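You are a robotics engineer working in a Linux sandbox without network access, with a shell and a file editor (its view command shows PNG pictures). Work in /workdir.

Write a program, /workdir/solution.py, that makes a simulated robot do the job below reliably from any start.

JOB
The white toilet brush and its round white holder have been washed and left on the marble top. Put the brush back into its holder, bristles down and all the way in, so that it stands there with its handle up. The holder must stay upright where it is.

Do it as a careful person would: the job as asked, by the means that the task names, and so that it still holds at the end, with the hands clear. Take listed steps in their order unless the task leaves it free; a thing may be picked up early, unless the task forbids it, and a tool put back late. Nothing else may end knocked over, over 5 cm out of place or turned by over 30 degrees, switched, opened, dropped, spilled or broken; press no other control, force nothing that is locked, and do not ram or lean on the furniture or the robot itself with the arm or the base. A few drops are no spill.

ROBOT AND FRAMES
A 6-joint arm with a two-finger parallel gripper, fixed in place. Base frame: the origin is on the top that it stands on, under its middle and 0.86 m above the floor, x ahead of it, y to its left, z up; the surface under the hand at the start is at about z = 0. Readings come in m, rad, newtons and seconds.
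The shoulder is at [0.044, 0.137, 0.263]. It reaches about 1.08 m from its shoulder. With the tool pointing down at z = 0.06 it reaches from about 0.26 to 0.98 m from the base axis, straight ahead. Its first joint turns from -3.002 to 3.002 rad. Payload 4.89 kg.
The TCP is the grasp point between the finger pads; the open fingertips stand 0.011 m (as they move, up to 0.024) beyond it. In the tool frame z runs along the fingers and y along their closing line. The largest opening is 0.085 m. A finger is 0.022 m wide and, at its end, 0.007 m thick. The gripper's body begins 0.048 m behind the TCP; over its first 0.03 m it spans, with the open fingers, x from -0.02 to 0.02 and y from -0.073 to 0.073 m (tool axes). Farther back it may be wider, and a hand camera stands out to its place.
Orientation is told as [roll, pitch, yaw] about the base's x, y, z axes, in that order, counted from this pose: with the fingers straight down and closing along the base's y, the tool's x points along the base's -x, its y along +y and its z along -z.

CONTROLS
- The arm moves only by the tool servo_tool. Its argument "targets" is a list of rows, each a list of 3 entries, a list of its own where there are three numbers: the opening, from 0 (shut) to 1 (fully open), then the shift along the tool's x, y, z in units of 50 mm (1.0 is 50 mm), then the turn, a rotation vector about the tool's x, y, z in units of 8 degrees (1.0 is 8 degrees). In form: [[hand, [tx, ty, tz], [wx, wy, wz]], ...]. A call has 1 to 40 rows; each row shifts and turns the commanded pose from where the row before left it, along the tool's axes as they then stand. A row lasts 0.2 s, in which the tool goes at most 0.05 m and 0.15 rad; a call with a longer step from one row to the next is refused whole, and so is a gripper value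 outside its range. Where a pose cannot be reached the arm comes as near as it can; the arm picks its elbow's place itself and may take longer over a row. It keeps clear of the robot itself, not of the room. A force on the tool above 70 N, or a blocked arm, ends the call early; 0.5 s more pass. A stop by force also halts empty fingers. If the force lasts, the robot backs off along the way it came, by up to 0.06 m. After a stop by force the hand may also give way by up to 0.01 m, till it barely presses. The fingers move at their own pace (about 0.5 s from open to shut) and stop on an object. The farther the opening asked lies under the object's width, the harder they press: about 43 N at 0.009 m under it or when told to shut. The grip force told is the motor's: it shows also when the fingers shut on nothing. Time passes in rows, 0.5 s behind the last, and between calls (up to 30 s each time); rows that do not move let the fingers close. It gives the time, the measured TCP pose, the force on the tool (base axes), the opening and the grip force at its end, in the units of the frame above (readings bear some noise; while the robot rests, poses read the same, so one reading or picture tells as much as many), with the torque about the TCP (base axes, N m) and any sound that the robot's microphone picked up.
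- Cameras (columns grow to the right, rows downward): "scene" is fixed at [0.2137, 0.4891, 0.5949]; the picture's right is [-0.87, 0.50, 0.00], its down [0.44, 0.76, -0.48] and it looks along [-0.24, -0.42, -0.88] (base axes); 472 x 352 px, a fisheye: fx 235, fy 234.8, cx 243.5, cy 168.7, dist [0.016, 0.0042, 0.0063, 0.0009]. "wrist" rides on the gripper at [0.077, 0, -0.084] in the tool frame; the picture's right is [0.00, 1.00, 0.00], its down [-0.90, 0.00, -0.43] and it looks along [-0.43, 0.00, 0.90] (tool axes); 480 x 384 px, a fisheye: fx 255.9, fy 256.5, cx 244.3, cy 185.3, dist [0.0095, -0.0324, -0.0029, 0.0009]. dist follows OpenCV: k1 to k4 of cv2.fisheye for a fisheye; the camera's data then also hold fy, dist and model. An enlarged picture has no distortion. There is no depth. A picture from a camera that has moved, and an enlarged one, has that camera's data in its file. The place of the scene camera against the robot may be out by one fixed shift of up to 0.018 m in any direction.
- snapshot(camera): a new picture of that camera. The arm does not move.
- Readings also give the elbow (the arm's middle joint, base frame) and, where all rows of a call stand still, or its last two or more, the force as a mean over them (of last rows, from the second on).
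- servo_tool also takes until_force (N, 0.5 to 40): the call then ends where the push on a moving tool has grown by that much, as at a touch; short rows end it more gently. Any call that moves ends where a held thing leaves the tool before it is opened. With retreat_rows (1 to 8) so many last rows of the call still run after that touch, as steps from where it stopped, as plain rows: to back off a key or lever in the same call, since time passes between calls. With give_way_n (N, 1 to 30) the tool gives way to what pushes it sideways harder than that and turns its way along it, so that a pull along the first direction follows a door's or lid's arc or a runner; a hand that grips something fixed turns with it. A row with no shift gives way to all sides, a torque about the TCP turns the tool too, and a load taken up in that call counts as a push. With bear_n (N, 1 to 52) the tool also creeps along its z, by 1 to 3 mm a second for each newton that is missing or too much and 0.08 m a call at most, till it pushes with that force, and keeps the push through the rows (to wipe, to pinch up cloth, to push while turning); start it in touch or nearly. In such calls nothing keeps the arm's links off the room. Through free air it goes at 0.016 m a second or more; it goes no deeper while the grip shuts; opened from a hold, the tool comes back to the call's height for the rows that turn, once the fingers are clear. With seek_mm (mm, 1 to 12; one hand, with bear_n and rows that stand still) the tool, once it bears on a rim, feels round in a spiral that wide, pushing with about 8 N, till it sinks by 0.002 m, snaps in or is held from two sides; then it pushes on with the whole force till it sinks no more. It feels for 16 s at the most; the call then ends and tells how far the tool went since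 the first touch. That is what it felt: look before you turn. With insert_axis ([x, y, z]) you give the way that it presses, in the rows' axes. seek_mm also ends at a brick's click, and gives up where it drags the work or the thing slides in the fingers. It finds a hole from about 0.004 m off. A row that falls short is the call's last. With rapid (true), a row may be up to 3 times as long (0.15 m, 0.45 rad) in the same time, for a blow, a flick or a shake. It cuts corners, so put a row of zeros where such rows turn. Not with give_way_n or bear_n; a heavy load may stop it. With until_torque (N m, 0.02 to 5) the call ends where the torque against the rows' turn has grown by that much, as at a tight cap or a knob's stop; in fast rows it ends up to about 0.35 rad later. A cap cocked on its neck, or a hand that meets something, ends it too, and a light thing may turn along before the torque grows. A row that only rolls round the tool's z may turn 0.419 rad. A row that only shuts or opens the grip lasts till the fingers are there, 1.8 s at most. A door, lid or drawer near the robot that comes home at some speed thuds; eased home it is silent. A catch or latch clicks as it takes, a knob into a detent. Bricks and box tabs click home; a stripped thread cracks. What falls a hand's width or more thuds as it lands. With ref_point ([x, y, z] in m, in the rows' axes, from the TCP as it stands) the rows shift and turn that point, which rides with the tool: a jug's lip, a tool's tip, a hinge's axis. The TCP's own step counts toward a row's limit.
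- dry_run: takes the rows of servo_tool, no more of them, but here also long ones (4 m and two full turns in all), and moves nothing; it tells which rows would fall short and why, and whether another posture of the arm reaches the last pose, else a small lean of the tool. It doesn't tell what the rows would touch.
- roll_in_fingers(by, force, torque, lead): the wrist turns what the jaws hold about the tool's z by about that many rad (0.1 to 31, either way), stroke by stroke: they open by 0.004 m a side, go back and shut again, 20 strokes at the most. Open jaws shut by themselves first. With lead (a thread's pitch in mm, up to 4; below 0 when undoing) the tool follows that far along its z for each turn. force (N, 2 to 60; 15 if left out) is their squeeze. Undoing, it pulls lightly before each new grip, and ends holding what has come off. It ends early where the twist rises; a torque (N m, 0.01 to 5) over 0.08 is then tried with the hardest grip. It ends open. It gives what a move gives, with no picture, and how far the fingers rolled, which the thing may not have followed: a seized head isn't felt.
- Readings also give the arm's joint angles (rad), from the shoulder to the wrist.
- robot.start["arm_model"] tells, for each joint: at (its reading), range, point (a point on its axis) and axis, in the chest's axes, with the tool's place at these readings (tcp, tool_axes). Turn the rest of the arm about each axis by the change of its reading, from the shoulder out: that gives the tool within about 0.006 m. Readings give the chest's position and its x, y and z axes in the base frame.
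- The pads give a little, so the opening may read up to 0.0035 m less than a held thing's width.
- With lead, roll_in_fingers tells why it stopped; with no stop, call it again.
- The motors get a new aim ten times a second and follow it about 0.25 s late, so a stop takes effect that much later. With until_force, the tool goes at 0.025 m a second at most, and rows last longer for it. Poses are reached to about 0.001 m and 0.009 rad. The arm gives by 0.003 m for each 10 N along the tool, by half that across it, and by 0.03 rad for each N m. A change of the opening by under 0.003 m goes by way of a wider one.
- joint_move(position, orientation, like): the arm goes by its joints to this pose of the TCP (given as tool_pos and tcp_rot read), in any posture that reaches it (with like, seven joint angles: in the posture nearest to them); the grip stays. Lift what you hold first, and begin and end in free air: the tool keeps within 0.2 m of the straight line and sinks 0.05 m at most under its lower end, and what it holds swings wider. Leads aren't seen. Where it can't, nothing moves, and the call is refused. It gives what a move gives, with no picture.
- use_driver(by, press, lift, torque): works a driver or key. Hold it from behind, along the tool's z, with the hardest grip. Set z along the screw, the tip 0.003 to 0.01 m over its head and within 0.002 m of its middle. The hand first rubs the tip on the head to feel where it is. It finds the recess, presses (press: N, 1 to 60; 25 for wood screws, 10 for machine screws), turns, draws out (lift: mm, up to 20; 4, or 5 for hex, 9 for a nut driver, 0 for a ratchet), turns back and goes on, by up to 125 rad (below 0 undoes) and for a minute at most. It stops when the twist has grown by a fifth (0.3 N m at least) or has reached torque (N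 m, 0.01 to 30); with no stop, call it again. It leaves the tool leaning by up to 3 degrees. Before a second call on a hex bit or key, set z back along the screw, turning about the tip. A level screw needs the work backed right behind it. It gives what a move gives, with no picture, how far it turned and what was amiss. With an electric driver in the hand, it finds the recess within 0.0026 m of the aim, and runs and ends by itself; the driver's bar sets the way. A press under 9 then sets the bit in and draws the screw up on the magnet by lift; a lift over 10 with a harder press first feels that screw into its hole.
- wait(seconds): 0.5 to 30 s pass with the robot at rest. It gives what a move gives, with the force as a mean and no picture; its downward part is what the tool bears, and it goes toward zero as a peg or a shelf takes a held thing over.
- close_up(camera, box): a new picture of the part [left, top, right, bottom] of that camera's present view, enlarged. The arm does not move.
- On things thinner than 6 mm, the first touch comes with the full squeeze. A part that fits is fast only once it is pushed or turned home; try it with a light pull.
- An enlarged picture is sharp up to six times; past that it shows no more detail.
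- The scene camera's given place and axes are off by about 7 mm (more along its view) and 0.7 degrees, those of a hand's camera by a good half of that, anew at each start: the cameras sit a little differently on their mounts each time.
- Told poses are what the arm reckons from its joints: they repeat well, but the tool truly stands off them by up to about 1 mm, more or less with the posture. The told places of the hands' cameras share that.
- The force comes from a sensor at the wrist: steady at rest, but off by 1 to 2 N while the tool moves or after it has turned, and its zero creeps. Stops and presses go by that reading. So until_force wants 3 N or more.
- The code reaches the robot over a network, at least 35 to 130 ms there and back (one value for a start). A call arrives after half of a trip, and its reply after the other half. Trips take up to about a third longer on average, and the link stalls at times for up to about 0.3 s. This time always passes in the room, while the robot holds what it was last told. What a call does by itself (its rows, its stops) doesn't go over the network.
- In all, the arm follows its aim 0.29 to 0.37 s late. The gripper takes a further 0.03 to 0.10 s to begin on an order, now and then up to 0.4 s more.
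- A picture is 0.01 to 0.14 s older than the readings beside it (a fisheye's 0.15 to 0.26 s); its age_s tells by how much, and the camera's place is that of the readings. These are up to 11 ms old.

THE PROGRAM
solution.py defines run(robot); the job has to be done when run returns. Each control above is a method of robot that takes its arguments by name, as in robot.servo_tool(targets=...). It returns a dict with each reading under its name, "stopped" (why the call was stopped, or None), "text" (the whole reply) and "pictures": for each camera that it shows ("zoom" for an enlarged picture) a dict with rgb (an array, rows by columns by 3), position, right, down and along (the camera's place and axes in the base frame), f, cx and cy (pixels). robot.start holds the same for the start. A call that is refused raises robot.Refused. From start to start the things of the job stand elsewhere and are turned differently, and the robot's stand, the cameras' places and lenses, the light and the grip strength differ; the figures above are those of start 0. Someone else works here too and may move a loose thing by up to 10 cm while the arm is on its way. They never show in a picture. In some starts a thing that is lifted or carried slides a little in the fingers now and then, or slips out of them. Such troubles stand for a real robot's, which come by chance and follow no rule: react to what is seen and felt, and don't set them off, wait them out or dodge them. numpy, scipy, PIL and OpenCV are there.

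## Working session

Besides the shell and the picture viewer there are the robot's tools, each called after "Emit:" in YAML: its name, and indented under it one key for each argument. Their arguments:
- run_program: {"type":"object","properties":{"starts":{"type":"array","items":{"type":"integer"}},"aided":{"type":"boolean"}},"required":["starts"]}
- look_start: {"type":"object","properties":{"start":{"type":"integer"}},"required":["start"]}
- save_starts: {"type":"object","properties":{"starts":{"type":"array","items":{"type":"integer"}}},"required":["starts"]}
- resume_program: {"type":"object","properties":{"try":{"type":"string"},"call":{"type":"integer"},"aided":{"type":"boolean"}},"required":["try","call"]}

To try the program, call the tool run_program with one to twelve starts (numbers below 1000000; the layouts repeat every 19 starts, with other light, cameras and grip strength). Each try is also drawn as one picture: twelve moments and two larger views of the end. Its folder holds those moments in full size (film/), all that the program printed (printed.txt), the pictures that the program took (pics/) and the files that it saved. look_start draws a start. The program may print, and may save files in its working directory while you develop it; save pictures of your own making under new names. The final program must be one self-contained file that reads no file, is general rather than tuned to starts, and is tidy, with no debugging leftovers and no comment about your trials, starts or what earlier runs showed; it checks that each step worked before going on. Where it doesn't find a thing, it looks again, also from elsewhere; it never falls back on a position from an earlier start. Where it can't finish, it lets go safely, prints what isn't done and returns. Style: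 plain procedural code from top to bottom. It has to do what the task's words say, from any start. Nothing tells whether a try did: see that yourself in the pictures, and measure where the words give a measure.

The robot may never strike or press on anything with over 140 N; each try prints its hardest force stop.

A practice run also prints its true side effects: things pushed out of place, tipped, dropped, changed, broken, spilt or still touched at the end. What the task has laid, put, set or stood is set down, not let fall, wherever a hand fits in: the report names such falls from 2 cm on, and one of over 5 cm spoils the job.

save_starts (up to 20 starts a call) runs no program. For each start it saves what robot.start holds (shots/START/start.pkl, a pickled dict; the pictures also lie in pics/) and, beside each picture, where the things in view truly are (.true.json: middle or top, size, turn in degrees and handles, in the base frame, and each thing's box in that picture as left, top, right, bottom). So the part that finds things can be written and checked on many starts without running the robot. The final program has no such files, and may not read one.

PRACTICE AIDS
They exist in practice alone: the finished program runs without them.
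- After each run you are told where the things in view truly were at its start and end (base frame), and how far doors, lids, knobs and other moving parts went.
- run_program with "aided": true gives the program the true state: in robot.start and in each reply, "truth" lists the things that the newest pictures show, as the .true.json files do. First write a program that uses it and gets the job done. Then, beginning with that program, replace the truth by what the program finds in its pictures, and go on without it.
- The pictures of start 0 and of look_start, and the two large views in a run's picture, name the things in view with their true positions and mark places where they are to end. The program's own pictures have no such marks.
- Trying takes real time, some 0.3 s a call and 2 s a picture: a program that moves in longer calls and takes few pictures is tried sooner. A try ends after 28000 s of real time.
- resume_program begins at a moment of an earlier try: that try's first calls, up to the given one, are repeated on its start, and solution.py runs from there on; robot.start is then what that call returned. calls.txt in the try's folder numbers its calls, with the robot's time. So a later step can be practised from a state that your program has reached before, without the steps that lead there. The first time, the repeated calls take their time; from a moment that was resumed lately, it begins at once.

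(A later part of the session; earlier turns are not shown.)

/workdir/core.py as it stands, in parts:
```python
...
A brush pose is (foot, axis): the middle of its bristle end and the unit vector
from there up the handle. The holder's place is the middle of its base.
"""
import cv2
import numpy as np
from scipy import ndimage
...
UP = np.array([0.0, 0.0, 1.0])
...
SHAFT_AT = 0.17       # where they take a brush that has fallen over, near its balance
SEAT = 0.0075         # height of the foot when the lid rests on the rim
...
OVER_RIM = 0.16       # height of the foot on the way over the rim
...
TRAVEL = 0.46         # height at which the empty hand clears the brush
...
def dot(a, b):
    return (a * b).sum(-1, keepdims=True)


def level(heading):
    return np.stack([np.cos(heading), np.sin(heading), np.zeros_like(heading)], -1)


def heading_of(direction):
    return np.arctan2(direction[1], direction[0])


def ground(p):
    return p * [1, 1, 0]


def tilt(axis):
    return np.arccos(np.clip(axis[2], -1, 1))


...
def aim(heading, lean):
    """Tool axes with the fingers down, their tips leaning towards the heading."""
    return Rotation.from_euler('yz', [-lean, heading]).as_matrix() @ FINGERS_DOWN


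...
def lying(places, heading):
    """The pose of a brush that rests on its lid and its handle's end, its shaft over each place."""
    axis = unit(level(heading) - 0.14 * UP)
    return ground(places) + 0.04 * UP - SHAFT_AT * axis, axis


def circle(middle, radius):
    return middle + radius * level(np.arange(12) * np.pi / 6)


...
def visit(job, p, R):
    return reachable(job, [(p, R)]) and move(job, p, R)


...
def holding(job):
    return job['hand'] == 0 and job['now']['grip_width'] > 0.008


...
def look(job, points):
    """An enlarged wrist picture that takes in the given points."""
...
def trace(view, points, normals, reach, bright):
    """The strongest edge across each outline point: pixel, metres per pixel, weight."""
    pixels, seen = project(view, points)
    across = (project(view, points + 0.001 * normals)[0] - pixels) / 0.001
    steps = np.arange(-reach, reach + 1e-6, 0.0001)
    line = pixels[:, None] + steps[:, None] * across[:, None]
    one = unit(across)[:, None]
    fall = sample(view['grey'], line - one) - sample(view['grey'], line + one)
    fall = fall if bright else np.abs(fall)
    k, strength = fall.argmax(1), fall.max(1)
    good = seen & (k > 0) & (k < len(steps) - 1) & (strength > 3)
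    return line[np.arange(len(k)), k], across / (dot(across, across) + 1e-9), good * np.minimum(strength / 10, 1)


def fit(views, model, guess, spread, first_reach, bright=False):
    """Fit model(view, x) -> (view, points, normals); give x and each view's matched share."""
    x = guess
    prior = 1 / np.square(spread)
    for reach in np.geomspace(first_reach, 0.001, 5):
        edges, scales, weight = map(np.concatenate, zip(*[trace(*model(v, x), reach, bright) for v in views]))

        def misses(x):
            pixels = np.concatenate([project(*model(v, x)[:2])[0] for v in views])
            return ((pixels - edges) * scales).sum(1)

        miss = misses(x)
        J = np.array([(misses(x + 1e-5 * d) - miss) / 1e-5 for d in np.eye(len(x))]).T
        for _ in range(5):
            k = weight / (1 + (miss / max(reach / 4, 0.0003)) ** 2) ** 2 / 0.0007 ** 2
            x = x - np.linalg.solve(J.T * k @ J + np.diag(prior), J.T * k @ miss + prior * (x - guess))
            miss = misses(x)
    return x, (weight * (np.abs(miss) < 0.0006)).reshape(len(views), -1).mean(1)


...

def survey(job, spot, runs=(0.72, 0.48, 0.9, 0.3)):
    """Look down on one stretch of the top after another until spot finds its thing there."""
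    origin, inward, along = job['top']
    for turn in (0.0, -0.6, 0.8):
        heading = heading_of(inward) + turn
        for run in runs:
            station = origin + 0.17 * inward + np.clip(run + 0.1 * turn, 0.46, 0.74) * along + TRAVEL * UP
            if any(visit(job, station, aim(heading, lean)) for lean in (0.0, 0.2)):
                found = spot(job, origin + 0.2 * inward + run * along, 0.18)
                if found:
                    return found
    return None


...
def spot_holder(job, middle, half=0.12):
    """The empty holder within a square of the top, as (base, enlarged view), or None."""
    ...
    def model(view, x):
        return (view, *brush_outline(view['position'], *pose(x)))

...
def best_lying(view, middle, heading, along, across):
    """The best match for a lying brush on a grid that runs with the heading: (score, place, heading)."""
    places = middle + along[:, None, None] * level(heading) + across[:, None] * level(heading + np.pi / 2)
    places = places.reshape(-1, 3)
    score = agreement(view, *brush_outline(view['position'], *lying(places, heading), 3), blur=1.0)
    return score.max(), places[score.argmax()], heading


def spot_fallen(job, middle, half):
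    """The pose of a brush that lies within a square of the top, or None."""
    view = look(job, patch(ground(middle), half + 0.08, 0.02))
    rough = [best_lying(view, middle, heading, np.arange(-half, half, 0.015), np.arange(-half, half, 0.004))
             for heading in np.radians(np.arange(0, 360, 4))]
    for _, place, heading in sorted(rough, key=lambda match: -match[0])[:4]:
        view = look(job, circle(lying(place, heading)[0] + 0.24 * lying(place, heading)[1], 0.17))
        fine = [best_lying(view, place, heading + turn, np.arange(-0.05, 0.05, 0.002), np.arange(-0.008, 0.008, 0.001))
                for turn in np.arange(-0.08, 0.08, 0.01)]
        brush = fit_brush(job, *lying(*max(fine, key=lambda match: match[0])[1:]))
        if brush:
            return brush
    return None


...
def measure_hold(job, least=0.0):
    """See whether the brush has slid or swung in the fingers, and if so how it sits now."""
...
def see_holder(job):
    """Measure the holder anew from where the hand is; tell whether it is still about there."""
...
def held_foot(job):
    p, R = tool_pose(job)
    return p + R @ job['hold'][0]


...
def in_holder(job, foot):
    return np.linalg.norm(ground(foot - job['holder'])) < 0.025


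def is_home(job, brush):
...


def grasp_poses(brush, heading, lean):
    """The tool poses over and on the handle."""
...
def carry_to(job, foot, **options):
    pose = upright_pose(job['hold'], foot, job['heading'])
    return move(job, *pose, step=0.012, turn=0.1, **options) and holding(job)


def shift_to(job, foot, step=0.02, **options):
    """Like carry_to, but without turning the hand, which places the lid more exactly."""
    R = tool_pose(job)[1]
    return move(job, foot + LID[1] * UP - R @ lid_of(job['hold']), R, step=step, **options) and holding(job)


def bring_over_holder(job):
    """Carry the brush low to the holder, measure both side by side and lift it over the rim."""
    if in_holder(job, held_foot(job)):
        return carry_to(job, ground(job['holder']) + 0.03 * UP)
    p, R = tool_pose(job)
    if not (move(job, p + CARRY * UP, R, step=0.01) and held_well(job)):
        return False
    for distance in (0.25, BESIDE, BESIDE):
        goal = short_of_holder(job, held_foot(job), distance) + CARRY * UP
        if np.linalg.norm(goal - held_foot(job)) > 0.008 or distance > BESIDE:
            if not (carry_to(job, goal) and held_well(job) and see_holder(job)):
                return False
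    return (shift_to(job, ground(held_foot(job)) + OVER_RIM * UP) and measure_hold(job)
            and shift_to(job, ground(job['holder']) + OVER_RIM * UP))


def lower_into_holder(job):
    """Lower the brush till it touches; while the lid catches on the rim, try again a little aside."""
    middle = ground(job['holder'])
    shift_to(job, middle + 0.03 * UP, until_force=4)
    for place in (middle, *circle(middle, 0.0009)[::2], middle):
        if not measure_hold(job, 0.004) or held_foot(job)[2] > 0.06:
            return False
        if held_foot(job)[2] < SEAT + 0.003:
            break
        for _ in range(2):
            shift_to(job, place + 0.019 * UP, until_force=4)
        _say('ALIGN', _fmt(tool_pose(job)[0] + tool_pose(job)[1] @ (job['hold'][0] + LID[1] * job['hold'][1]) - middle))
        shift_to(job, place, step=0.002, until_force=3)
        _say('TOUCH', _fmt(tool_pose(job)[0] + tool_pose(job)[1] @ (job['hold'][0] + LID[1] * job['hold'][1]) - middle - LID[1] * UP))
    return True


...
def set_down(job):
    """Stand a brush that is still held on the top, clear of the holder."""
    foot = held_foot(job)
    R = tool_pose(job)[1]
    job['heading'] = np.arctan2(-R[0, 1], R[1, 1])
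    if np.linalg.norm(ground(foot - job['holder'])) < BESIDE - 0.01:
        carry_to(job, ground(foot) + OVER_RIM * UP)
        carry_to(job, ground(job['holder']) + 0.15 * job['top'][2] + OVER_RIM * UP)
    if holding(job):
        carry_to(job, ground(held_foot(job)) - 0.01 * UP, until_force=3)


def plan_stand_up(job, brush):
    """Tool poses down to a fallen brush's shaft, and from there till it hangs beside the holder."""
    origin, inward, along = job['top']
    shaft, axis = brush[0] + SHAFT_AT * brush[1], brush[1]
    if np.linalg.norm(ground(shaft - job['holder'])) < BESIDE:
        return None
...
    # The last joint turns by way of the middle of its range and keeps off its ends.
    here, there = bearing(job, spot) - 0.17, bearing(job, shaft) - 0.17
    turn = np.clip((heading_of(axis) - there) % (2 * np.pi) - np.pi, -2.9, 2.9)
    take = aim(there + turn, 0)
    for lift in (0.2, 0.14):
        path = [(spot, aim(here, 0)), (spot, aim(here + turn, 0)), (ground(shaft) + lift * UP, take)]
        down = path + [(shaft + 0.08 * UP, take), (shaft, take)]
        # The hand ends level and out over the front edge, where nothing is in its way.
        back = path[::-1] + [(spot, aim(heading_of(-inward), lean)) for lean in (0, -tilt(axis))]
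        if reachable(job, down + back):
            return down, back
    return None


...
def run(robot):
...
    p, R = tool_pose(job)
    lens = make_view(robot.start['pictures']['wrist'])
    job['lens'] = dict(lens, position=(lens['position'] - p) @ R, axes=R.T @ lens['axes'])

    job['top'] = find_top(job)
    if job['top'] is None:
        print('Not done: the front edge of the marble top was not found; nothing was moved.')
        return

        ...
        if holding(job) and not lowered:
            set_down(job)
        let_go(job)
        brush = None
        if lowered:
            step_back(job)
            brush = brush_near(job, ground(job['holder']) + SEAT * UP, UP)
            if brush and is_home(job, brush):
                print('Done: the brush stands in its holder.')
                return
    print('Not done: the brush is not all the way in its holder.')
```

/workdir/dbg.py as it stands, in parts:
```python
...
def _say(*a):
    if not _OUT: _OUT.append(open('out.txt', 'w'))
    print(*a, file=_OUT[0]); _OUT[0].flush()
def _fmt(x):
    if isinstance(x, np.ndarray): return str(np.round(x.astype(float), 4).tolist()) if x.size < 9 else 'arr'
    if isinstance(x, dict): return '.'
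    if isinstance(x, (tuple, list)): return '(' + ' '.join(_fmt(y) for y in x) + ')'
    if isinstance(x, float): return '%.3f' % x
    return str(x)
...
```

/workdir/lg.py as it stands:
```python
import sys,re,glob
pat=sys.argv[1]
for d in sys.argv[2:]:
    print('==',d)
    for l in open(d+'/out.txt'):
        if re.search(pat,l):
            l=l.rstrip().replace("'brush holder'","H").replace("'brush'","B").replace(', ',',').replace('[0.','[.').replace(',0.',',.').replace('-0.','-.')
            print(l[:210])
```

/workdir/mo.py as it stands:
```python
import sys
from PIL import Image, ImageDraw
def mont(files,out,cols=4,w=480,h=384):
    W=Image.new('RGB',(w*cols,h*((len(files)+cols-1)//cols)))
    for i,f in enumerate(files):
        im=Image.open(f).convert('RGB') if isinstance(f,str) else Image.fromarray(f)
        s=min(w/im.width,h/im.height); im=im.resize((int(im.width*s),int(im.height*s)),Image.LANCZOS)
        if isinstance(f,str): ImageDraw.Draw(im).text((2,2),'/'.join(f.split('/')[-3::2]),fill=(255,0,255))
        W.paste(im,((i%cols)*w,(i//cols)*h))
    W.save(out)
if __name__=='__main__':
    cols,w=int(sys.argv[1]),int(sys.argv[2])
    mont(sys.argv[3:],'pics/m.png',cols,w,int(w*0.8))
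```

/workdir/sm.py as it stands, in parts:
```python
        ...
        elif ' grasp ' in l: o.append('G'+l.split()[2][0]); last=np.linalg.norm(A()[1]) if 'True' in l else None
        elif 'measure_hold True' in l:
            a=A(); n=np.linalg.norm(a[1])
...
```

Emit:
run_program:
  starts: [12,6,5,13]
  aided: true

```text
start 12: the program ran to its end; ended at 305 s after 280 calls; force stops 0; side effects: none; picture: runs/027_start12/film.png
truly, at the start (base frame, m): toilet brush middle [0.05, 0.839, 0.19], turned -160.0 degrees; toilet brush top [0.135, 0.458, 0.006], turned 15.0 degrees; toilet brush holder middle [0.135, 0.458, 0.068], turned 15.0 degrees; body butter jar middle [0.47, 0.42, 0.625], turned -90.0 degrees; sponge middle [0.22, 0.33, 0.016]
truly, at the end (base frame, m): toilet brush middle [0.135, 0.458, 0.198], turned 40.0 degrees; toilet brush top [0.135, 0.458, 0.006], turned 15.0 degrees; toilet brush holder middle [0.135, 0.458, 0.068], turned 15.0 degrees
truly, parts that move: glass spray trigger turns from 0 (shut) to 20 (open) degrees: -0 at the start, -0 to -0 on the way, -0 at the end; bathroom spray trigger turns from 0 (shut) to 20 (open) degrees: -0 at the start, -0 to -0 on the way, -0 at the end
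Done: the brush stands in its holder.

start 6: the program ran to its end; ended at 188 s after 219 calls; force stops 0; side effects: none; picture: runs/027_start6/film.png
truly, at the start (base frame, m): toilet brush middle [0.046, 0.771, 0.19], turned -108.0 degrees; toilet brush holder middle [0.055, 0.37, 0.068], turned 74.0 degrees
truly, at the end (base frame, m): toilet brush middle [0.056, 0.368, 0.198], turned 130.0 degrees; toilet brush holder middle [0.055, 0.368, 0.068], turned 73.0 degrees
truly, parts that move: glass spray trigger turns from 0 (shut) to 20 (open) degrees: -0 at the start, -0 to -0 on the way, -0 at the end
Done: the brush stands in its holder.

start 5: the program ran to its end; ended at 396 s after 383 calls; force stops 0; side effects: none; picture: runs/027_start5/film.png
truly, at the start (base frame, m): toilet brush middle [0.062, 0.783, 0.19], turned 112.0 degrees; toilet brush top [0.019, 0.537, 0.006], turned 150.0 degrees; toilet brush holder middle [0.019, 0.537, 0.068], turned 150.0 degrees
truly, at the end (base frame, m): toilet brush middle [0.019, 0.537, 0.198], turned 156.0 degrees; toilet brush holder middle [0.019, 0.537, 0.068], turned 150.0 degrees
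truly, parts that move: glass spray trigger turns from 0 (shut) to 20 (open) degrees: -0 at the start, -0 to -0 on the way, -0 at the end; bathroom spray trigger turns from 0 (shut) to 20 (open) degrees: -0 at the start, -0 to -0 on the way, -0 at the end
Done: the brush stands in its holder.

start 13: the program ran to its end; ended at 235 s after 206 calls; force stops 0; side effects: none; picture: runs/027_start13/film.png
truly, at the start (base frame, m): toilet brush middle [0.544, 0.48, 0.19], turned -175.0 degrees; toilet brush top [0.284, 0.339, 0.006], turned -100.0 degrees; toilet brush holder middle [0.284, 0.339, 0.068], turned -100.0 degrees
truly, at the end (base frame, m): toilet brush middle [0.284, 0.339, 0.198], turned 161.0 degrees; toilet brush top [0.284, 0.339, 0.006], turned -100.0 degrees; toilet brush holder middle [0.284, 0.339, 0.068], turned -100.0 degrees
truly, parts that move: top left drawer slides from 0 (shut) to 420 (open) mm: -0 at the start, -0 to -0 on the way, -0 at the end
Done: the brush stands in its holder.
```

```bash
cd /workdir && python sm.py runs/027_* | sed 's/fit_brush-x[0-9]* //g;s/spot_fallen- //g' | cut -c1-350; python lg.py RELEASE runs/027_*; python - <<'E'
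import pickle
from mo import mont
I=[]
for s in (12,5,13):
    L=pickle.load(open('runs/027_start%d/log.pkl'%s,'rb'))
    I+=[e['pic']['rgb'] for e in L[5:] if e['pic'].get('model')=='fisheye'][:2]
mont(I[::2]+I[1::2],'pics/m.png',3,400,320)
E
```

```text
start12 GT LOST | GT DROP -0.35 | STANDT GT T13x8 |
start13 GT DROP -0.79 | STANDT GT T7 |
start5 GT DROP -2.15 | LOST STANDT STANDT GT slide6@25 T12x8 |
start6 GT DROP -2.66 | GT T15x3 T10 |
== runs/027_start12
RELEASE {B: ([.04,.618,.193],8),H: ([.135,.458,.068],0)} [.0291,.618,.1691]
== runs/027_start13
RELEASE {B: ([.442,.405,.19],0),H: ([.284,.339,.068],0)} [.4378,.4093,.1675]
== runs/027_start5
RELEASE {B: ([.036,.698,.193],7),H: ([.019,.537,.068],0)} [.0201,.6978,.1773]
== runs/027_start6
```

View /workdir/pics/m.png

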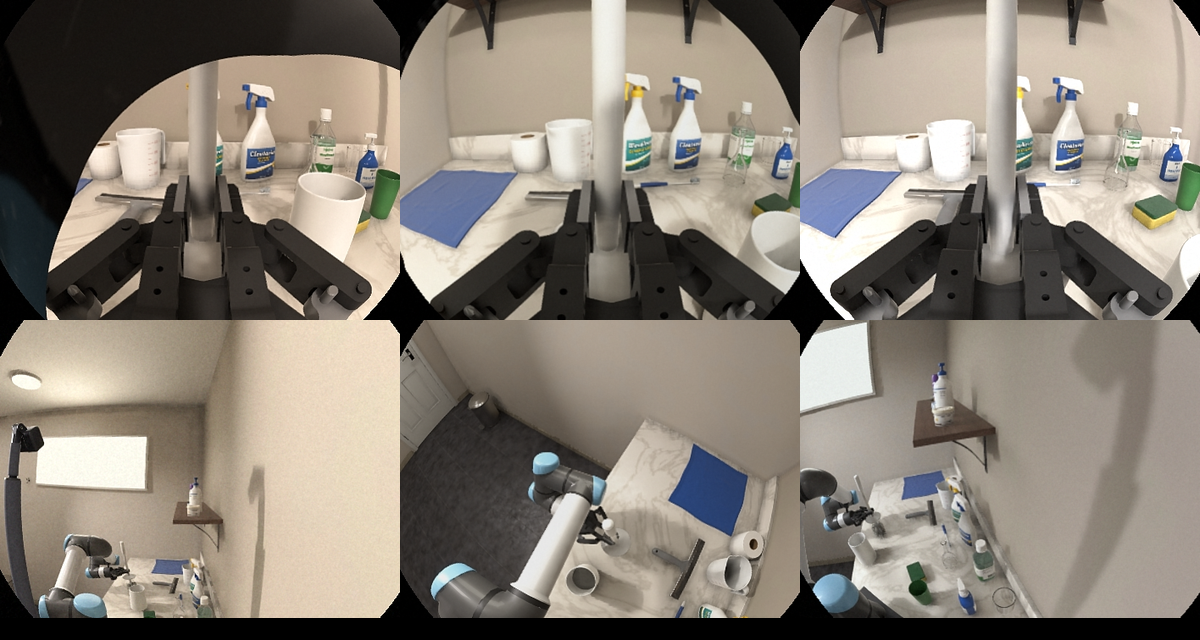

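```bash
cd /workdir && for d in 027_start12 027_start5 024_start13 024_start16; do python lg.py 'spot_holder|measure_hold|TOUCH|grasp' runs/$d | grep -B4 -A3 -m1 TOUCH | sed 's/measure_hold True/mh/' | cut -c1-175; echo; done
```

```text
233.3 mh foot [.0852,.5619,.0409] hold ([.0153,.0006,.3398] [-.0455,.0026,-.999]) 0.0237 {B: ([.087,.562,.232],0),H: ([.135,.458,.068],0)}
233.3 spot_holder ([.1323,.4568,-.0005] .) {B: ([.087,.562,.233],0),H: ([.135,.458,.068],0)}
237.1 mh foot [.0848,.5609,.16] hold ([.0156,.0,.3393] [-.0464,.0039,-.9989]) 0.0237 {B: ([.087,.562,.351],0),H: ([.135,.458,.068],0)}
246.9 mh foot [.1321,.4562,.0306] hold ([.0156,.0,.3393] [-.0464,.0039,-.9989]) 0.0237 {B: ([.134,.457,.221],0),H: ([.135,.458,.068],0)}
TOUCH [-.0003,-.0005,.0134]
253.7 mh foot [.1313,.4553,.0134] hold ([.0156,.0,.3393] [-.0464,.0039,-.9989]) 0.0237 {B: ([.134,.456,.204],0),H: ([.135,.458,.068],0)}
TOUCH [.0008,-.0006,.0134]
260.2 mh foot [.1324,.4552,.0134] hold ([.0156,.0,.3393] [-.0464,.0039,-.9989]) 0.0237 {B: ([.135,.456,.204],0),H: ([.135,.458,.068],0)}

324.2 mh foot [.0466,.6469,.0439] hold ([.0182,.0008,.3396] [-.052,.001,-.9986]) 0.0235 {B: ([.047,.647,.233],0),H: ([.019,.537,.068],0)}
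324.2 spot_holder ([.0191,.5373,.0001] .) {B: ([.047,.647,.233],0),H: ([.019,.537,.068],0)}
328.1 mh foot [.0466,.6454,.1566] hold ([.0175,.0007,.3429] [-.0497,.001,-.9988]) 0.0235 {B: ([.046,.646,.349],0),H: ([.019,.537,.068],0)}
337.9 mh foot [.0201,.5365,.0247] hold ([.0171,-.0002,.3493] [-.0473,.0045,-.9989]) 0.0235 {B: ([.019,.537,.217],0),H: ([.019,.537,.068],0)}
TOUCH [-.0001,-.0002,.0123]
344.3 mh foot [.0192,.5361,.0123] hold ([.0171,-.0002,.3493] [-.0473,.0045,-.9989]) 0.0235 {B: ([.018,.536,.204],0),H: ([.019,.537,.068],0)}
TOUCH [.0016,-.0007,.0122]
351.4 mh foot [.0209,.5356,.0122] hold ([.0171,-.0002,.3493] [-.0473,.0045,-.9989]) 0.0235 {B: ([.019,.536,.204],0),H: ([.019,.537,.068],0)}

205.3 mh foot [.3877,.3819,.0421] hold ([.017,.0017,.3407] [-.0518,-.0064,-.9986]) 0.024 {B: ([.39,.382,.232],0),H: ([.284,.339,.068],0)}
205.3 spot_holder ([.2825,.3405,-.0] .) {B: ([.39,.382,.232],0),H: ([.284,.339,.068],0)}
209.1 mh foot [.3873,.3807,.1595] hold ([.017,.0016,.3413] [-.0517,-.0059,-.9986]) 0.024 {B: ([.389,.381,.35],0),H: ([.284,.339,.068],0)}
218.7 mh foot [.2826,.3404,.0311] hold ([.017,.0016,.3413] [-.0517,-.0059,-.9986]) 0.024 {B: ([.284,.34,.222],0),H: ([.284,.339,.068],0)}
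TOUCH [.0003,-.0009,.013]
225.3 mh foot [.2829,.3388,.013] hold ([.017,.0016,.3413] [-.0517,-.0059,-.9986]) 0.024 {B: ([.284,.339,.204],0),H: ([.284,.339,.068],0)}
TOUCH [.0015,-.0003,.0134]
231.7 mh foot [.2842,.3396,.0134] hold ([.017,.0016,.3413] [-.0517,-.0059,-.9986]) 0.024 {B: ([.285,.34,.204],0),H: ([.284,.339,.068],0)}

138.7 mh foot [.0064,.4651,.0398] hold ([.0506,.002,.3379] [-.147,.0028,-.9891]) 0.024 {B: ([.005,.462,.232],1),H: ([-.009,.347,.068],0)}
138.7 spot_holder ([-.0083,.3478,.0001] .) {B: ([.005,.462,.232],1),H: ([-.009,.347,.068],0)}
142.5 mh foot [.0057,.4657,.1602] hold ([.0507,.0019,.3379] [-.1473,.0017,-.9891]) 0.024 {B: ([.005,.463,.352],1),H: ([-.009,.347,.068],0)}
152.1 mh foot [-.0093,.3486,.0304] hold ([.0507,.0019,.3379] [-.1473,.0017,-.9891]) 0.024 {B: ([-.01,.346,.222],1),H: ([-.009,.347,.068],0)}
TOUCH [.0005,-.0004,.0131]
158.6 mh foot [-.0078,.3478,.0131] hold ([.0507,.0019,.3379] [-.1473,.0017,-.9891]) 0.024 {B: ([-.009,.345,.205],1),H: ([-.009,.347,.068],0)}
TOUCH [.0011,-.0008,.0131]
165.1 mh foot [-.0074,.3477,.0131] hold ([.0507,.0019,.3379] [-.1473,.0017,-.9891]) 0.024 {B: ([-.008,.345,.205],1),H: ([-.009,.347,.068],0)}
```

```bash
cd /workdir && python - <<'E'
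s=open('core.py').read()
def rep(a,b):
    global s
    assert s.count(a)==1,(a,s.count(a)); s=s.replace(a,b)
rep('''        # The hand ends level and out over the front edge, where nothing is in its way.
        back = path[::-1] + [(spot, aim(heading_of(-inward), lean)) for lean in (0, -tilt(axis))]''',
'''        # The hand ends level and out over the front edge; the bristle end sags a little in the fingers.
        back = path[::-1] + [(spot, aim(heading_of(-inward), lean)) for lean in (0, 0.07 - tilt(axis))]''')
rep('''def is_home(job, brush):
    return in_holder(job, brush[0]) and tilt(brush[1]) < 0.03 and brush[0][2] < SEAT + 0.003
''','''def is_home(job, brush):
    """Whether the brush stands straight in the holder with its lid down on the rim."""
    foot, axis = brush
    return in_holder(job, foot) and tilt(axis) < 0.03 and SEAT - 0.005 < foot[2] < SEAT + 0.003
''')
rep('''        carry_to(job, ground(job['holder']) + 0.15 * job['top'][2] + OVER_RIM * UP)
    if holding(job):
        carry_to(job, ground(held_foot(job)) - 0.01 * UP, until_force=3)
''','''        for _ in range(2):
            carry_to(job, ground(job['holder']) + 0.15 * job['top'][2] + OVER_RIM * UP)
            see_holder(job)
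    for _ in range(3):
        if holding(job) and held_foot(job)[2] > 0.004:
            carry_to(job, ground(held_foot(job)) - 0.01 * UP, until_force=3)
''')
rep('''                print('Done: the brush stands in its holder.')
                return
''','''                print('Done: the brush stands in its holder.')
                return
            if brush and brush[0][2] < SEAT - 0.005:
                # It stands as low as the top itself, so the holder may have been moved.
                moved = spot_holder(job, job['holder'])
                job['holder'] = moved[0] if moved else job['holder']
''')
rep("    job = {'robot': robot, 'now': robot.start, 'hand': 1, 'mount': np.zeros(6), 'top': None, 'holder_seen': False}",
"    job = {'robot': robot, 'now': robot.start, 'hand': 1, 'mount': np.zeros(6),\n           'top': None, 'holder_seen': False}")
rep('''from there up the handle. The holder's place is the middle of its base.
''','''from there up the handle. The holder's place is the middle of its base.
The dict job carries the robot, its last readings and what has been measured;
job['hold'] is the pose of the held brush in the tool's frame.
''')
rep('''        view = look(job, circle(lying(place, heading)[0] + 0.24 * lying(place, heading)[1], 0.17))
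        fine = [best_lying(view, place, heading + turn, np.arange(-0.05, 0.05, 0.002), np.arange(-0.008, 0.008, 0.001))
                for turn in np.arange(-0.08, 0.08, 0.01)]
''','''        view = look(job, circle(place + 0.07 * level(heading) + 0.03 * UP, 0.17))
        along, across = np.arange(-0.05, 0.05, 0.002), np.arange(-0.008, 0.008, 0.001)
        fine = [best_lying(view, place, heading + turn, along, across) for turn in np.arange(-0.08, 0.08, 0.01)]
''')
rep("    spot = origin + 0.15 * inward + ((job['holder'] - origin) @ along + 0.16) * along + (SHAFT_AT + 0.07) * UP\n",
"    beyond = (job['holder'] - origin) @ along + 0.16\n    spot = origin + 0.15 * inward + beyond * along + (SHAFT_AT + 0.07) * UP\n")
s=s.replace("for run in runs:","for stretch in stretches:").replace("np.clip(run + 0.1 * turn","np.clip(stretch + 0.1 * turn").replace("inward + run * along","inward + stretch * along").replace("def survey(job, spot, runs=","def survey(job, spot, stretches=")
rep('''            station = origin + 0.17 * inward + np.clip(stretch + 0.1 * turn, 0.46, 0.74) * along + TRAVEL * UP
            if any(visit(job, station, aim''','''            station = origin + 0.17 * inward + np.clip(stretch + 0.1 * turn, 0.46, 0.74) * along
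            if any(visit(job, station + TRAVEL * UP, aim''')
open('core.py','w').write(s)
E
grep -v "_say(" core.py > solution.py; python -c "import solution"; python -m pyflakes solution.py 2>&1 | head; wc solution.py; awk 'length>112{print FILENAME": "FNR": "length}' solution.py; sed -n '/^def lower_into_holder/,$p' solution.py
```

```text
python3.13: No module named pyflakes
  773  4390 33010 solution.py
solution.py: 289: 113
def lower_into_holder(job):
    """Lower the brush till it touches; while the lid catches on the rim, try again a little aside."""
    middle = ground(job['holder'])
    shift_to(job, middle + 0.03 * UP, until_force=4)
    for place in (middle, *circle(middle, 0.0009)[::2], middle):
        if not measure_hold(job, 0.004) or held_foot(job)[2] > 0.06:
            return False
        if held_foot(job)[2] < SEAT + 0.003:
            break
        for _ in range(2):
            shift_to(job, place + 0.019 * UP, until_force=4)
        shift_to(job, place, step=0.002, until_force=3)
    return True


def let_go(job):
    """Open the hand and draw it back up to where it clears everything."""
    set_hand(job, 1)
    p, R = tool_pose(job)
    move(job, p - max(TRAVEL - 0.02 - p[2], 0) * R[:, 2] / -R[2, 2], R, step=0.02)


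def set_down(job):
    """Stand a brush that is still held on the top, clear of the holder."""
    foot = held_foot(job)
    R = tool_pose(job)[1]
    job['heading'] = np.arctan2(-R[0, 1], R[1, 1])
    if np.linalg.norm(ground(foot - job['holder'])) < BESIDE - 0.01:
        carry_to(job, ground(foot) + OVER_RIM * UP)
        for _ in range(2):
            carry_to(job, ground(job['holder']) + 0.15 * job['top'][2] + OVER_RIM * UP)
            see_holder(job)
    for _ in range(3):
        if holding(job) and held_foot(job)[2] > 0.004:
            carry_to(job, ground(held_foot(job)) - 0.01 * UP, until_force=3)


def plan_stand_up(job, brush):
    """Tool poses down to a fallen brush's shaft, and from there till it hangs beside the holder."""
    origin, inward, along = job['top']
    shaft, axis = brush[0] + SHAFT_AT * brush[1], brush[1]
    if np.linalg.norm(ground(shaft - job['holder'])) < BESIDE:
        return None
    beyond = (job['holder'] - origin) @ along + 0.16
    spot = origin + 0.15 * inward + beyond * along + (SHAFT_AT + 0.07) * UP
    # The last joint turns by way of the middle of its range and keeps off its ends.
    here, there = bearing(job, spot) - 0.17, bearing(job, shaft) - 0.17
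    turn = np.clip((heading_of(axis) - there) % (2 * np.pi) - np.pi, -2.9, 2.9)
    take = aim(there + turn, 0)
    for lift in (0.2, 0.14):
        path = [(spot, aim(here, 0)), (spot, aim(here + turn, 0)), (ground(shaft) + lift * UP, take)]
        down = path + [(shaft + 0.08 * UP, take), (shaft, take)]
        # The hand ends level and out over the front edge; the bristle end sags a little in the fingers.
        back = path[::-1] + [(spot, aim(heading_of(-inward), lean)) for lean in (0, 0.07 - tilt(axis))]
        if reachable(job, down + back):
            return down, back
    return None


def stand_up(job, brush):
    """Try to stand a fallen brush on the top again; False if it cannot be got at."""
    way = plan_stand_up(job, brush)
    if not way:
        return False
    down, back = way
    set_hand(job, 0.55)
    reached = all(move(job, *pose) for pose in down[:-1]) and move(job, *down[-1], until_force=4)
    if reached:
        set_hand(job, 0)
    upright = all(holding(job) and move(job, *pose, step=0.012, turn=0.1) for pose in back)
    p, R = tool_pose(job)
    if holding(job):
        move(job, ground(p) + (SHAFT_AT - 0.015 if upright else 0.033) * UP, R, until_force=3)
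    set_hand(job, 0.55)
    p = tool_pose(job)[0] - HOVER * R[:, 2]
    move(job, p, R, step=0.02)
    spot, midway = down[0]
    move(job, ground(p if upright else spot) + TRAVEL * UP, turn_onto(R[:, 2], -UP) @ R)
    set_hand(job, 1)
    move(job, ground(spot) + TRAVEL * UP, midway)
    return reached


def step_back(job):
    """Take the hand well away from the holder, with the camera on it."""
    for turn in (-2.0, -2.6, -1.4):
        heading = bearing(job, job['holder']) + turn
        if visit(job, ground(job['holder']) - 0.12 * level(heading) + TRAVEL * UP, aim(heading, 0.35)):
            return


# ---------------------------------------------------------------- the job

def run(robot):
    job = {'robot': robot, 'now': robot.start, 'hand': 1, 'mount': np.zeros(6),
           'top': None, 'holder_seen': False}
    p, R = tool_pose(job)
    lens = make_view(robot.start['pictures']['wrist'])
    job['lens'] = dict(lens, position=(lens['position'] - p) @ R, axes=R.T @ lens['axes'])

    job['top'] = find_top(job)
    if job['top'] is None:
        print('Not done: the front edge of the marble top was not found; nothing was moved.')
        return

    brush = None
    for _ in range(15):
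        if not (job['holder_seen'] or find_holder(job)):
            print('Not done: the brush is not in its holder; the holder was not found.')
            return
        brush = brush or survey(job, spot_brush)
        if not brush:
            fallen = survey(job, spot_fallen)
            if fallen and stand_up(job, fallen):
                continue
            print('Not done: the brush is not in its holder; it',
                  'lies where the hand cannot take it.' if fallen else 'was not found on the top.')
            return
        lowered = grasp(job, brush) and bring_over_holder(job) and lower_into_holder(job)
        if holding(job) and not lowered:
            set_down(job)
        let_go(job)
        brush = None
        if lowered:
            step_back(job)
            brush = brush_near(job, ground(job['holder']) + SEAT * UP, UP)
            if brush and is_home(job, brush):
                print('Done: the brush stands in its holder.')
                return
            if brush and brush[0][2] < SEAT - 0.005:
                # It stands as low as the top itself, so the holder may have been moved.
                moved = spot_holder(job, job['holder'])
                job['holder'] = moved[0] if moved else job['holder']
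    print('Not done: the brush is not all the way in its holder.')
```

```bash
cd /workdir && python - <<'E'
s=open('core.py').read()
def rep(a,b):
    global s
    assert s.count(a)==1,(a,s.count(a)); s=s.replace(a,b)
rep('''    return (shift_to(job, ground(held_foot(job)) + OVER_RIM * UP) and measure_hold(job)
''','''    raised = ground(held_foot(job)) + OVER_RIM * UP
    return (shift_to(job, raised) and measure_hold(job) and shift_to(job, raised)
''')
rep('''        edges, scales, weight = map(np.concatenate, zip(*[trace(*model(v, x), reach, bright) for v in views]))
''','''        traces = [trace(*model(v, x), reach, bright) for v in views]
        edges, scales, weight = map(np.concatenate, zip(*traces))
''')
rep('''    good = seen & (k > 0) & (k < len(steps) - 1) & (strength > 3)
    return line[np.arange(len(k)), k], across / (dot(across, across) + 1e-9), good * np.minimum(strength / 10, 1)
''','''    weight = (seen & (k > 0) & (k < len(steps) - 1) & (strength > 3)) * np.minimum(strength / 10, 1)
    return line[np.arange(len(k)), k], across / (dot(across, across) + 1e-9), weight
''')
open('core.py','w').write(s)
E
cat > moved.py <<'E'

_S = {}
def _off(job):
    if 'rng' not in _S:
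        _S['rng'] = np.random.default_rng(int(job['robot'].start['pictures']['wrist']['rgb'].sum()))
    return _S['rng'].uniform(0.04, 0.1) * level(_S['rng'].uniform(0, 6.28))
_g = grasp
def grasp(job, brush):
    if 'g' not in _S:
        _S['g'] = a, b = _off(job), _off(job); _say('DROP early', _fmt(a), _fmt(b))
        brush = brush[0] + a, brush[1]; job['holder'] = job['holder'] + b
    return _g(job, brush)
_b = bring_over_holder
def bring_over_holder(job):
    r = _b(job)
    if r and 'b' not in _S:
        _S['b'] = a = _off(job)
        if a @ job['top'][1] > 0: a = -a
        _say('DROP late', _fmt(a)); job['holder'] = job['holder'] + a
        return shift_to(job, ground(job['holder']) + OVER_RIM * UP)
    return r
E
cat core.py dbg.py moved.py > solution.py; python -c "import solution"
```

```text
(no output)
```

Emit:
run_program:
  starts: [2,5,9,10,13,18]
  aided: true

```text
start 2: the program ran to its end; ended at 141 s after 138 calls; force stops 0; side effects: none; picture: runs/028_start2/film.png
truly, at the start (base frame, m): toilet brush middle [0.028, 0.73, 0.19], turned -125.0 degrees; toilet brush top [0.154, 0.589, 0.006], turned 160.0 degrees; toilet brush holder middle [0.154, 0.589, 0.068], turned 160.0 degrees; sponge middle [0.22, 0.38, 0.016]; plastic cup middle [0.24, 0.25, 0.05], turned -90.0 degrees; bud vase middle [0.38, 0.4, 0.075], turned -90.0 degrees
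truly, at the end (base frame, m): toilet brush middle [0.154, 0.589, 0.198], turned -138.0 degrees; toilet brush holder middle [0.154, 0.589, 0.068], turned 160.0 degrees
truly, parts that move: glass spray trigger turns from 0 (shut) to 20 (open) degrees: -0 at the start, -0 to -0 on the way, -0 at the end; bathroom spray trigger turns from 0 (shut) to 20 (open) degrees: -0 at the start, -0 to -0 on the way, -0 at the end
Done: the brush stands in its holder.

start 5: the program ran to its end; ended at 143 s after 128 calls; force stops 0; side effects: none; picture: runs/028_start5/film.png
truly, at the start (base frame, m): toilet brush middle [0.062, 0.783, 0.19], turned 112.0 degrees; toilet brush top [0.019, 0.537, 0.006], turned 150.0 degrees; toilet brush holder middle [0.019, 0.537, 0.068], turned 150.0 degrees
truly, at the end (base frame, m): toilet brush middle [0.019, 0.537, 0.198], turned 116.0 degrees; toilet brush holder middle [0.019, 0.537, 0.068], turned 150.0 degrees
Done: the brush stands in its holder.

start 9: the program ran to its end; ended at 256 s after 233 calls; force stops 0; side effects: none; picture: runs/028_start9/film.png
truly, at the start (base frame, m): toilet brush middle [0.754, 0.022, 0.19], turned 105.0 degrees; toilet brush top [0.385, 0.026, 0.006], turned 67.0 degrees; toilet brush holder middle [0.385, 0.026, 0.068], turned 67.0 degrees
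truly, at the end (base frame, m): toilet brush middle [0.385, 0.026, 0.198], turned 114.0 degrees; toilet brush top [0.384, 0.026, 0.006], turned 67.0 degrees; toilet brush holder middle [0.384, 0.026, 0.068], turned 67.0 degrees
Done: the brush stands in its holder.

start 10: the program ran to its end; ended at 146 s after 127 calls; force stops 0; side effects: none; picture: runs/028_start10/film.png
truly, at the start (base frame, m): toilet brush middle [0.502, 0.512, 0.19], turned -119.0 degrees; toilet brush top [0.349, 0.4, 0.006], turned 129.0 degrees; toilet brush holder middle [0.349, 0.4, 0.068], turned 129.0 degrees
truly, at the end (base frame, m): toilet brush middle [0.349, 0.4, 0.198], turned -119.0 degrees; toilet brush holder middle [0.349, 0.4, 0.068], turned 129.0 degrees
Done: the brush stands in its holder.

start 13: the program ran to its end; ended at 178 s after 186 calls; force stops 0; side effects: none; picture: runs/028_start13/film.png
truly, at the start (base frame, m): toilet brush middle [0.544, 0.48, 0.19], turned -175.0 degrees; toilet brush top [0.284, 0.339, 0.006], turned -100.0 degrees; toilet brush holder middle [0.284, 0.339, 0.068], turned -100.0 degrees
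truly, at the end (base frame, m): toilet brush middle [0.284, 0.34, 0.198], turned -152.0 degrees; toilet brush top [0.284, 0.339, 0.006], turned -100.0 degrees; toilet brush holder middle [0.284, 0.339, 0.068], turned -100.0 degrees
Done: the brush stands in its holder.

start 18: the program ran to its end; ended at 149 s after 137 calls; force stops 0; side effects: none; picture: runs/028_start18/film.png
truly, at the start (base frame, m): toilet brush middle [0.64, 0.614, 0.19], turned -64.0 degrees; toilet brush holder middle [0.301, 0.374, 0.068], turned -160.0 degrees
truly, at the end (base frame, m): toilet brush middle [0.301, 0.374, 0.198], turned -156.0 degrees; toilet brush holder middle [0.301, 0.374, 0.068], turned -160.0 degrees
Done: the brush stands in its holder.
```

```bash
cd /workdir && python sm.py runs/028_* | sed 's/DROP early [^G]*//' | cut -c1-250; grep -v "_say(" core.py > solution.py; cp solution.py final_v3.py; python - <<'E'
import ast
src=open('solution.py').read(); t=ast.parse(src)
names=[n.name for n in t.body if isinstance(n,ast.FunctionDef)]+[n.targets[0].id for n in t.body if isinstance(n,ast.Assign)]
used={n.id for n in ast.walk(t) if isinstance(n,ast.Name) and isinstance(n.ctx,ast.Load)}
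print('unused',[n for n in names if n not in used])
E
grep -n "open(\|truth\|pickle\|_say" solution.py
```

```text
start10 GT DROP late [-0.0026, 0.0438, -0.0] down | GT T7 |
start13 GT DROP late [-0.0849, 0.0133, -0.0] down | fit_brush-x18 GT T6 |
start18 GT DROP late [-0.0334, -0.0318, -0.0] down | GT T8 |
start2 fit_brush-x4 GT DROP late [-0.0309, -0.0345, 0.0] down | GT T8 |
start5 GT DROP late [-0.0566, -0.0159, 0.0] down | GT T9 |
start9 GT DROP late [0.0677, 0.0129, -0.0] down | fit_brush- GT T12x5 T13 T6 | GT T15x8 |
unused ['run']
```

Emit:
run_program:
  starts: [2014,2015,2016,2017,2018,2019,2020,2021,2022,2023,2024,2025]

```text
start 2014: the program ran to its end; ended at 98 s after 95 calls; force stops 0; side effects: none; picture: runs/029_start2014/film.png
truly, at the start (base frame, m): toilet brush middle [0.485, 0.393, 0.19], turned -149.0 degrees
truly, at the end (base frame, m): toilet brush middle [0.238, 0.224, 0.198], turned -132.0 degrees; toilet brush holder middle [0.238, 0.224, 0.068], turned 81.0 degrees
truly, parts that move: glass spray trigger turns from 0 (shut) to 20 (open) degrees: -0 at the start, -0 to -0 on the way, -0 at the end
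Done: the brush stands in its holder.

start 2015: the program ran to its end; ended at 77 s after 72 calls; force stops 0; side effects: none; picture: runs/029_start2015/film.png
truly, at the start (base frame, m): toilet brush middle [0.053, 0.59, 0.19], turned -176.0 degrees; toilet brush holder middle [0.022, 0.433, 0.068], turned 167.0 degrees
truly, at the end (base frame, m): toilet brush middle [0.022, 0.433, 0.198], turned -171.0 degrees; toilet brush holder middle [0.022, 0.433, 0.068], turned 167.0 degrees
Done: the brush stands in its holder.

start 2016: the program ran to its end; ended at 112 s after 109 calls; force stops 0; side effects: none; picture: runs/029_start2016/film.png
truly, at the start (base frame, m): toilet brush middle [0.028, 0.73, 0.19], turned -125.0 degrees; toilet brush top [0.154, 0.589, 0.006], turned 160.0 degrees; lid middle [0.51, 0.29, 0.202], turned -90.0 degrees; soap dispenser pump middle [0.4, 0.18, 0.158], slid to -0.0 (shut 0.0, open 0.013); bud vase middle [0.38, 0.4, 0.075], turned -90.0 degrees; plastic cup middle [0.24, 0.25, 0.05], turned -90.0 degrees; sponge middle [0.22, 0.38, 0.016]; mouthwash bottle middle [0.51, 0.29, 0.107], turned -90.0 degrees; bathroom spray middle [0.5, 0.51, 0.135], turned -70.0 degrees; soap dispenser middle [0.4, 0.17, 0.069], turned -90.0 degrees; toilet brush holder middle [0.154, 0.589, 0.068], turned 160.0 degrees; glass spray trigger middle [0.479, 0.69, 0.225], turned to -0.0 degrees (shut 0.0, open 20.0); toothbrush middle [0.395, 0.59, 0.008], turned -87.0 degrees; glass spray middle [0.5, 0.66, 0.135], turned -55.0 degrees; tooth glass middle [0.525, 0.12, 0.046], turned -90.0 degrees
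truly, at the end (base frame, m): toilet brush middle [0.155, 0.589, 0.198], turned -137.0 degrees; toilet brush holder middle [0.154, 0.589, 0.068], turned 160.0 degrees
truly, parts that move: soap dispenser pump slides from 0 (shut) to 13 (open) mm: -0 at the start, -0 to -0 on the way, -0 at the end; glass spray trigger turns from 0 (shut) to 20 (open) degrees: -0 at the start, -0 to -0 on the way, -0 at the end; bathroom spray trigger turns from 0 (shut) to 20 (open) degrees: -0 at the start, -0 to -0 on the way, -0 at the end
Done: the brush stands in its holder.

start 2017: the program ran to its end; ended at 79 s after 72 calls; force stops 0; side effects: none; picture: runs/029_start2017/film.png
truly, at the start (base frame, m): toilet brush middle [0.032, 0.804, 0.19], turned 44.0 degrees; toilet brush top [-0.001, 0.484, 0.006], turned -74.0 degrees; toilet brush holder middle [-0.001, 0.484, 0.068], turned -74.0 degrees
truly, at the end (base frame, m): toilet brush middle [-0.001, 0.484, 0.198], turned 50.0 degrees; toilet brush top [-0.001, 0.484, 0.006], turned -74.0 degrees; toilet brush holder middle [-0.001, 0.484, 0.068], turned -74.0 degrees
Done: the brush stands in its holder.

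start 2018: the program ran to its end; ended at 101 s after 90 calls; force stops 0; side effects: none; picture: runs/029_start2018/film.png
truly, at the start (base frame, m): toilet brush middle [0.021, 0.696, 0.19], turned 159.0 degrees; toilet brush top [0.144, 0.518, 0.006], turned -44.0 degrees; toilet brush holder middle [0.144, 0.518, 0.068], turned -44.0 degrees; sponge middle [0.22, 0.38, 0.016]
truly, at the end (base frame, m): toilet brush middle [0.144, 0.518, 0.198], turned 147.0 degrees; toilet brush holder middle [0.144, 0.518, 0.068], turned -44.0 degrees
truly, parts that move: bathroom spray trigger turns from 0 (shut) to 20 (open) degrees: -0 at the start, -0 to -0 on the way, -0 at the end; glass spray trigger turns from 0 (shut) to 20 (open) degrees: -0 at the start, -0 to -0 on the way, -0 at the end
Done: the brush stands in its holder.

start 2019: the program ran to its end; ended at 92 s after 84 calls; force stops 0; side effects: none; picture: runs/029_start2019/film.png
truly, at the start (base frame, m): toilet brush middle [0.062, 0.783, 0.19], turned 112.0 degrees; toilet brush holder middle [0.019, 0.537, 0.068], turned 150.0 degrees
truly, at the end (base frame, m): toilet brush middle [0.019, 0.537, 0.198], turned 119.0 degrees; toilet brush holder middle [0.019, 0.537, 0.068], turned 150.0 degrees
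Done: the brush stands in its holder.

start 2020: the program ran to its end; ended at 85 s after 83 calls; force stops 0; side effects: none; picture: runs/029_start2020/film.png
truly, at the start (base frame, m): toilet brush middle [0.046, 0.771, 0.19], turned -108.0 degrees; toilet brush top [0.055, 0.37, 0.006], turned 74.0 degrees; bathroom spray trigger middle [0.487, 0.444, 0.225], turned to -0.0 degrees (shut 0.0, open 20.0); toilet brush holder middle [0.055, 0.37, 0.068], turned 74.0 degrees; glass spray trigger middle [0.479, 0.59, 0.225], turned to -0.0 degrees (shut 0.0, open 20.0); sponge middle [0.22, 0.28, 0.016]; bud vase middle [0.38, 0.3, 0.075], turned -90.0 degrees; bathroom spray middle [0.5, 0.41, 0.135], turned -70.0 degrees; plastic cup middle [0.24, 0.15, 0.05], turned -90.0 degrees; toothbrush middle [0.395, 0.49, 0.008], turned -87.0 degrees; glass spray middle [0.5, 0.56, 0.135], turned -55.0 degrees; soap dispenser pump middle [0.4, 0.08, 0.158], slid to -0.0 (shut 0.0, open 0.013)
truly, at the end (base frame, m): toilet brush middle [0.055, 0.37, 0.198], turned 132.0 degrees; toilet brush holder middle [0.055, 0.37, 0.068], turned 74.0 degrees
truly, parts that move: bathroom spray trigger turns from 0 (shut) to 20 (open) degrees: -0 at the start, -0 to -0 on the way, -0 at the end; glass spray trigger turns from 0 (shut) to 20 (open) degrees: -0 at the start, -0 to -0 on the way, -0 at the end; soap dispenser pump slides from 0 (shut) to 13 (open) mm: -0 at the start, -0 to -0 on the way, -0 at the end
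Done: the brush stands in its holder.

start 2021: the program ran to its end; ended at 148 s after 133 calls; force stops 0; side effects: none; picture: runs/029_start2021/film.png
truly, at the start (base frame, m): toilet brush middle [0.522, 0.453, 0.19], turned 153.0 degrees; bathroom spray trigger middle [0.694, 0.005, 0.225], turned to -0.0 degrees (shut 0.0, open 20.0); lid middle [0.53, -0.191, 0.202], turned -135.0 degrees; bud vase middle [0.516, -0.021, 0.075], turned -135.0 degrees; sponge middle [0.389, 0.078, 0.016]; soap dispenser pump middle [0.375, -0.191, 0.158], slid to -0.0 (shut 0.0, open 0.013); bathroom spray middle [0.679, -0.028, 0.135], turned -115.0 degrees; plastic cup middle [0.311, -0.028, 0.05], turned -135.0 degrees; glass spray trigger middle [0.791, 0.114, 0.225], turned to -0.0 degrees (shut 0.0, open 20.0); mouthwash bottle middle [0.53, -0.191, 0.107], turned -135.0 degrees; toothbrush middle [0.661, 0.103, 0.008], turned -132.0 degrees; glass spray middle [0.785, 0.078, 0.135], turned -100.0 degrees; soap dispenser middle [0.368, -0.198, 0.069], turned -135.0 degrees; toilet brush holder middle [0.361, 0.388, 0.068], turned -25.0 degrees; body lotion pump bottle middle [0.735, 0.043, 0.689], turned -135.0 degrees
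truly, at the end (base frame, m): toilet brush middle [0.361, 0.388, 0.198], turned 166.0 degrees; toilet brush holder middle [0.361, 0.388, 0.068], turned -25.0 degrees
truly, parts that move: bathroom spray trigger turns from 0 (shut) to 20 (open) degrees: -0 at the start, -0 to -0 on the way, -0 at the end; soap dispenser pump slides from 0 (shut) to 13 (open) mm: -0 at the start, -0 to -0 on the way, -0 at the end; glass spray trigger turns from 0 (shut) to 20 (open) degrees: -0 at the start, -0 to -0 on the way, -0 at the end
Done: the brush stands in its holder.

start 2022: the program ran to its end; ended at 82 s after 78 calls; force stops 0; side effects: none; picture: runs/029_start2022/film.png
truly, at the start (base frame, m): toilet brush middle [0.07, 0.689, 0.19], turned 154.0 degrees; toilet brush top [0.134, 0.497, 0.006], turned 83.0 degrees; toilet brush holder middle [0.134, 0.497, 0.068], turned 83.0 degrees; bathroom spray trigger middle [0.488, 0.494, 0.225], turned to -0.0 degrees (shut 0.0, open 20.0); squeegee middle [0.27, 0.75, 0.012], turned -90.0 degrees; toothbrush middle [0.395, 0.54, 0.008], turned -87.0 degrees; sponge middle [0.22, 0.33, 0.016]; glass spray middle [0.5, 0.61, 0.135], turned -55.0 degrees; bud vase middle [0.38, 0.35, 0.075], turned -90.0 degrees; bathroom spray middle [0.5, 0.46, 0.135], turned -70.0 degrees; measuring jug middle [0.48, 0.78, 0.073], turned -30.0 degrees
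truly, at the end (base frame, m): toilet brush middle [0.134, 0.496, 0.198], turned 146.0 degrees; toilet brush holder middle [0.134, 0.497, 0.068], turned 83.0 degrees
truly, parts that move: bathroom spray trigger turns from 0 (shut) to 20 (open) degrees: -0 at the start, -0 to -0 on the way, -0 at the end; glass spray trigger turns from 0 (shut) to 20 (open) degrees: -0 at the start, -0 to -0 on the way, -0 at the end
Done: the brush stands in its holder.

start 2023: the program ran to its end; ended at 106 s after 96 calls; force stops 0; side effects: none; picture: runs/029_start2023/film.png
truly, at the start (base frame, m): toilet brush middle [0.754, 0.022, 0.19], turned 105.0 degrees; toilet brush top [0.385, 0.026, 0.006], turned 66.0 degrees; toilet brush holder middle [0.385, 0.026, 0.068], turned 66.0 degrees
truly, at the end (base frame, m): toilet brush middle [0.385, 0.026, 0.198], turned 108.0 degrees; toilet brush top [0.385, 0.026, 0.006], turned 66.0 degrees; toilet brush holder middle [0.385, 0.026, 0.068], turned 66.0 degrees
Done: the brush stands in its holder.

start 2024: the program ran to its end; ended at 117 s after 112 calls; force stops 0; side effects: none; picture: runs/029_start2024/film.png
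truly, at the start (base frame, m): toilet brush middle [0.502, 0.512, 0.19], turned -119.0 degrees
truly, at the end (base frame, m): toilet brush middle [0.349, 0.4, 0.198], turned -113.0 degrees; toilet brush holder middle [0.349, 0.4, 0.068], turned 129.0 degrees
Done: the brush stands in its holder.

start 2025: the program ran to its end; ended at 74 s after 72 calls; force stops 0; side effects: none; picture: runs/029_start2025/film.png
truly, at the start (base frame, m): toilet brush middle [0.027, 0.731, 0.19], turned 23.0 degrees; toilet brush top [0.053, 0.441, 0.006], turned 179.0 degrees; toilet brush holder middle [0.053, 0.441, 0.068], turned 179.0 degrees; sponge middle [0.22, 0.28, 0.016]; bud vase middle [0.38, 0.3, 0.075], turned -90.0 degrees; toothbrush middle [0.395, 0.49, 0.008], turned -87.0 degrees; plastic cup middle [0.24, 0.15, 0.05], turned -90.0 degrees; bathroom spray middle [0.5, 0.41, 0.135], turned -70.0 degrees; glass spray middle [0.5, 0.56, 0.135], turned -55.0 degrees
truly, at the end (base frame, m): toilet brush middle [0.053, 0.441, 0.198], turned 22.0 degrees; toilet brush holder middle [0.053, 0.441, 0.068], turned 179.0 degrees
truly, parts that move: bathroom spray trigger turns from 0 (shut) to 20 (open) degrees: -0 at the start, -0 to -0 on the way, -0 at the end; glass spray trigger turns from 0 (shut) to 20 (open) degrees: -0 at the start, -0 to -0 on the way, -0 at the end
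Done: the brush stands in its holder.
```

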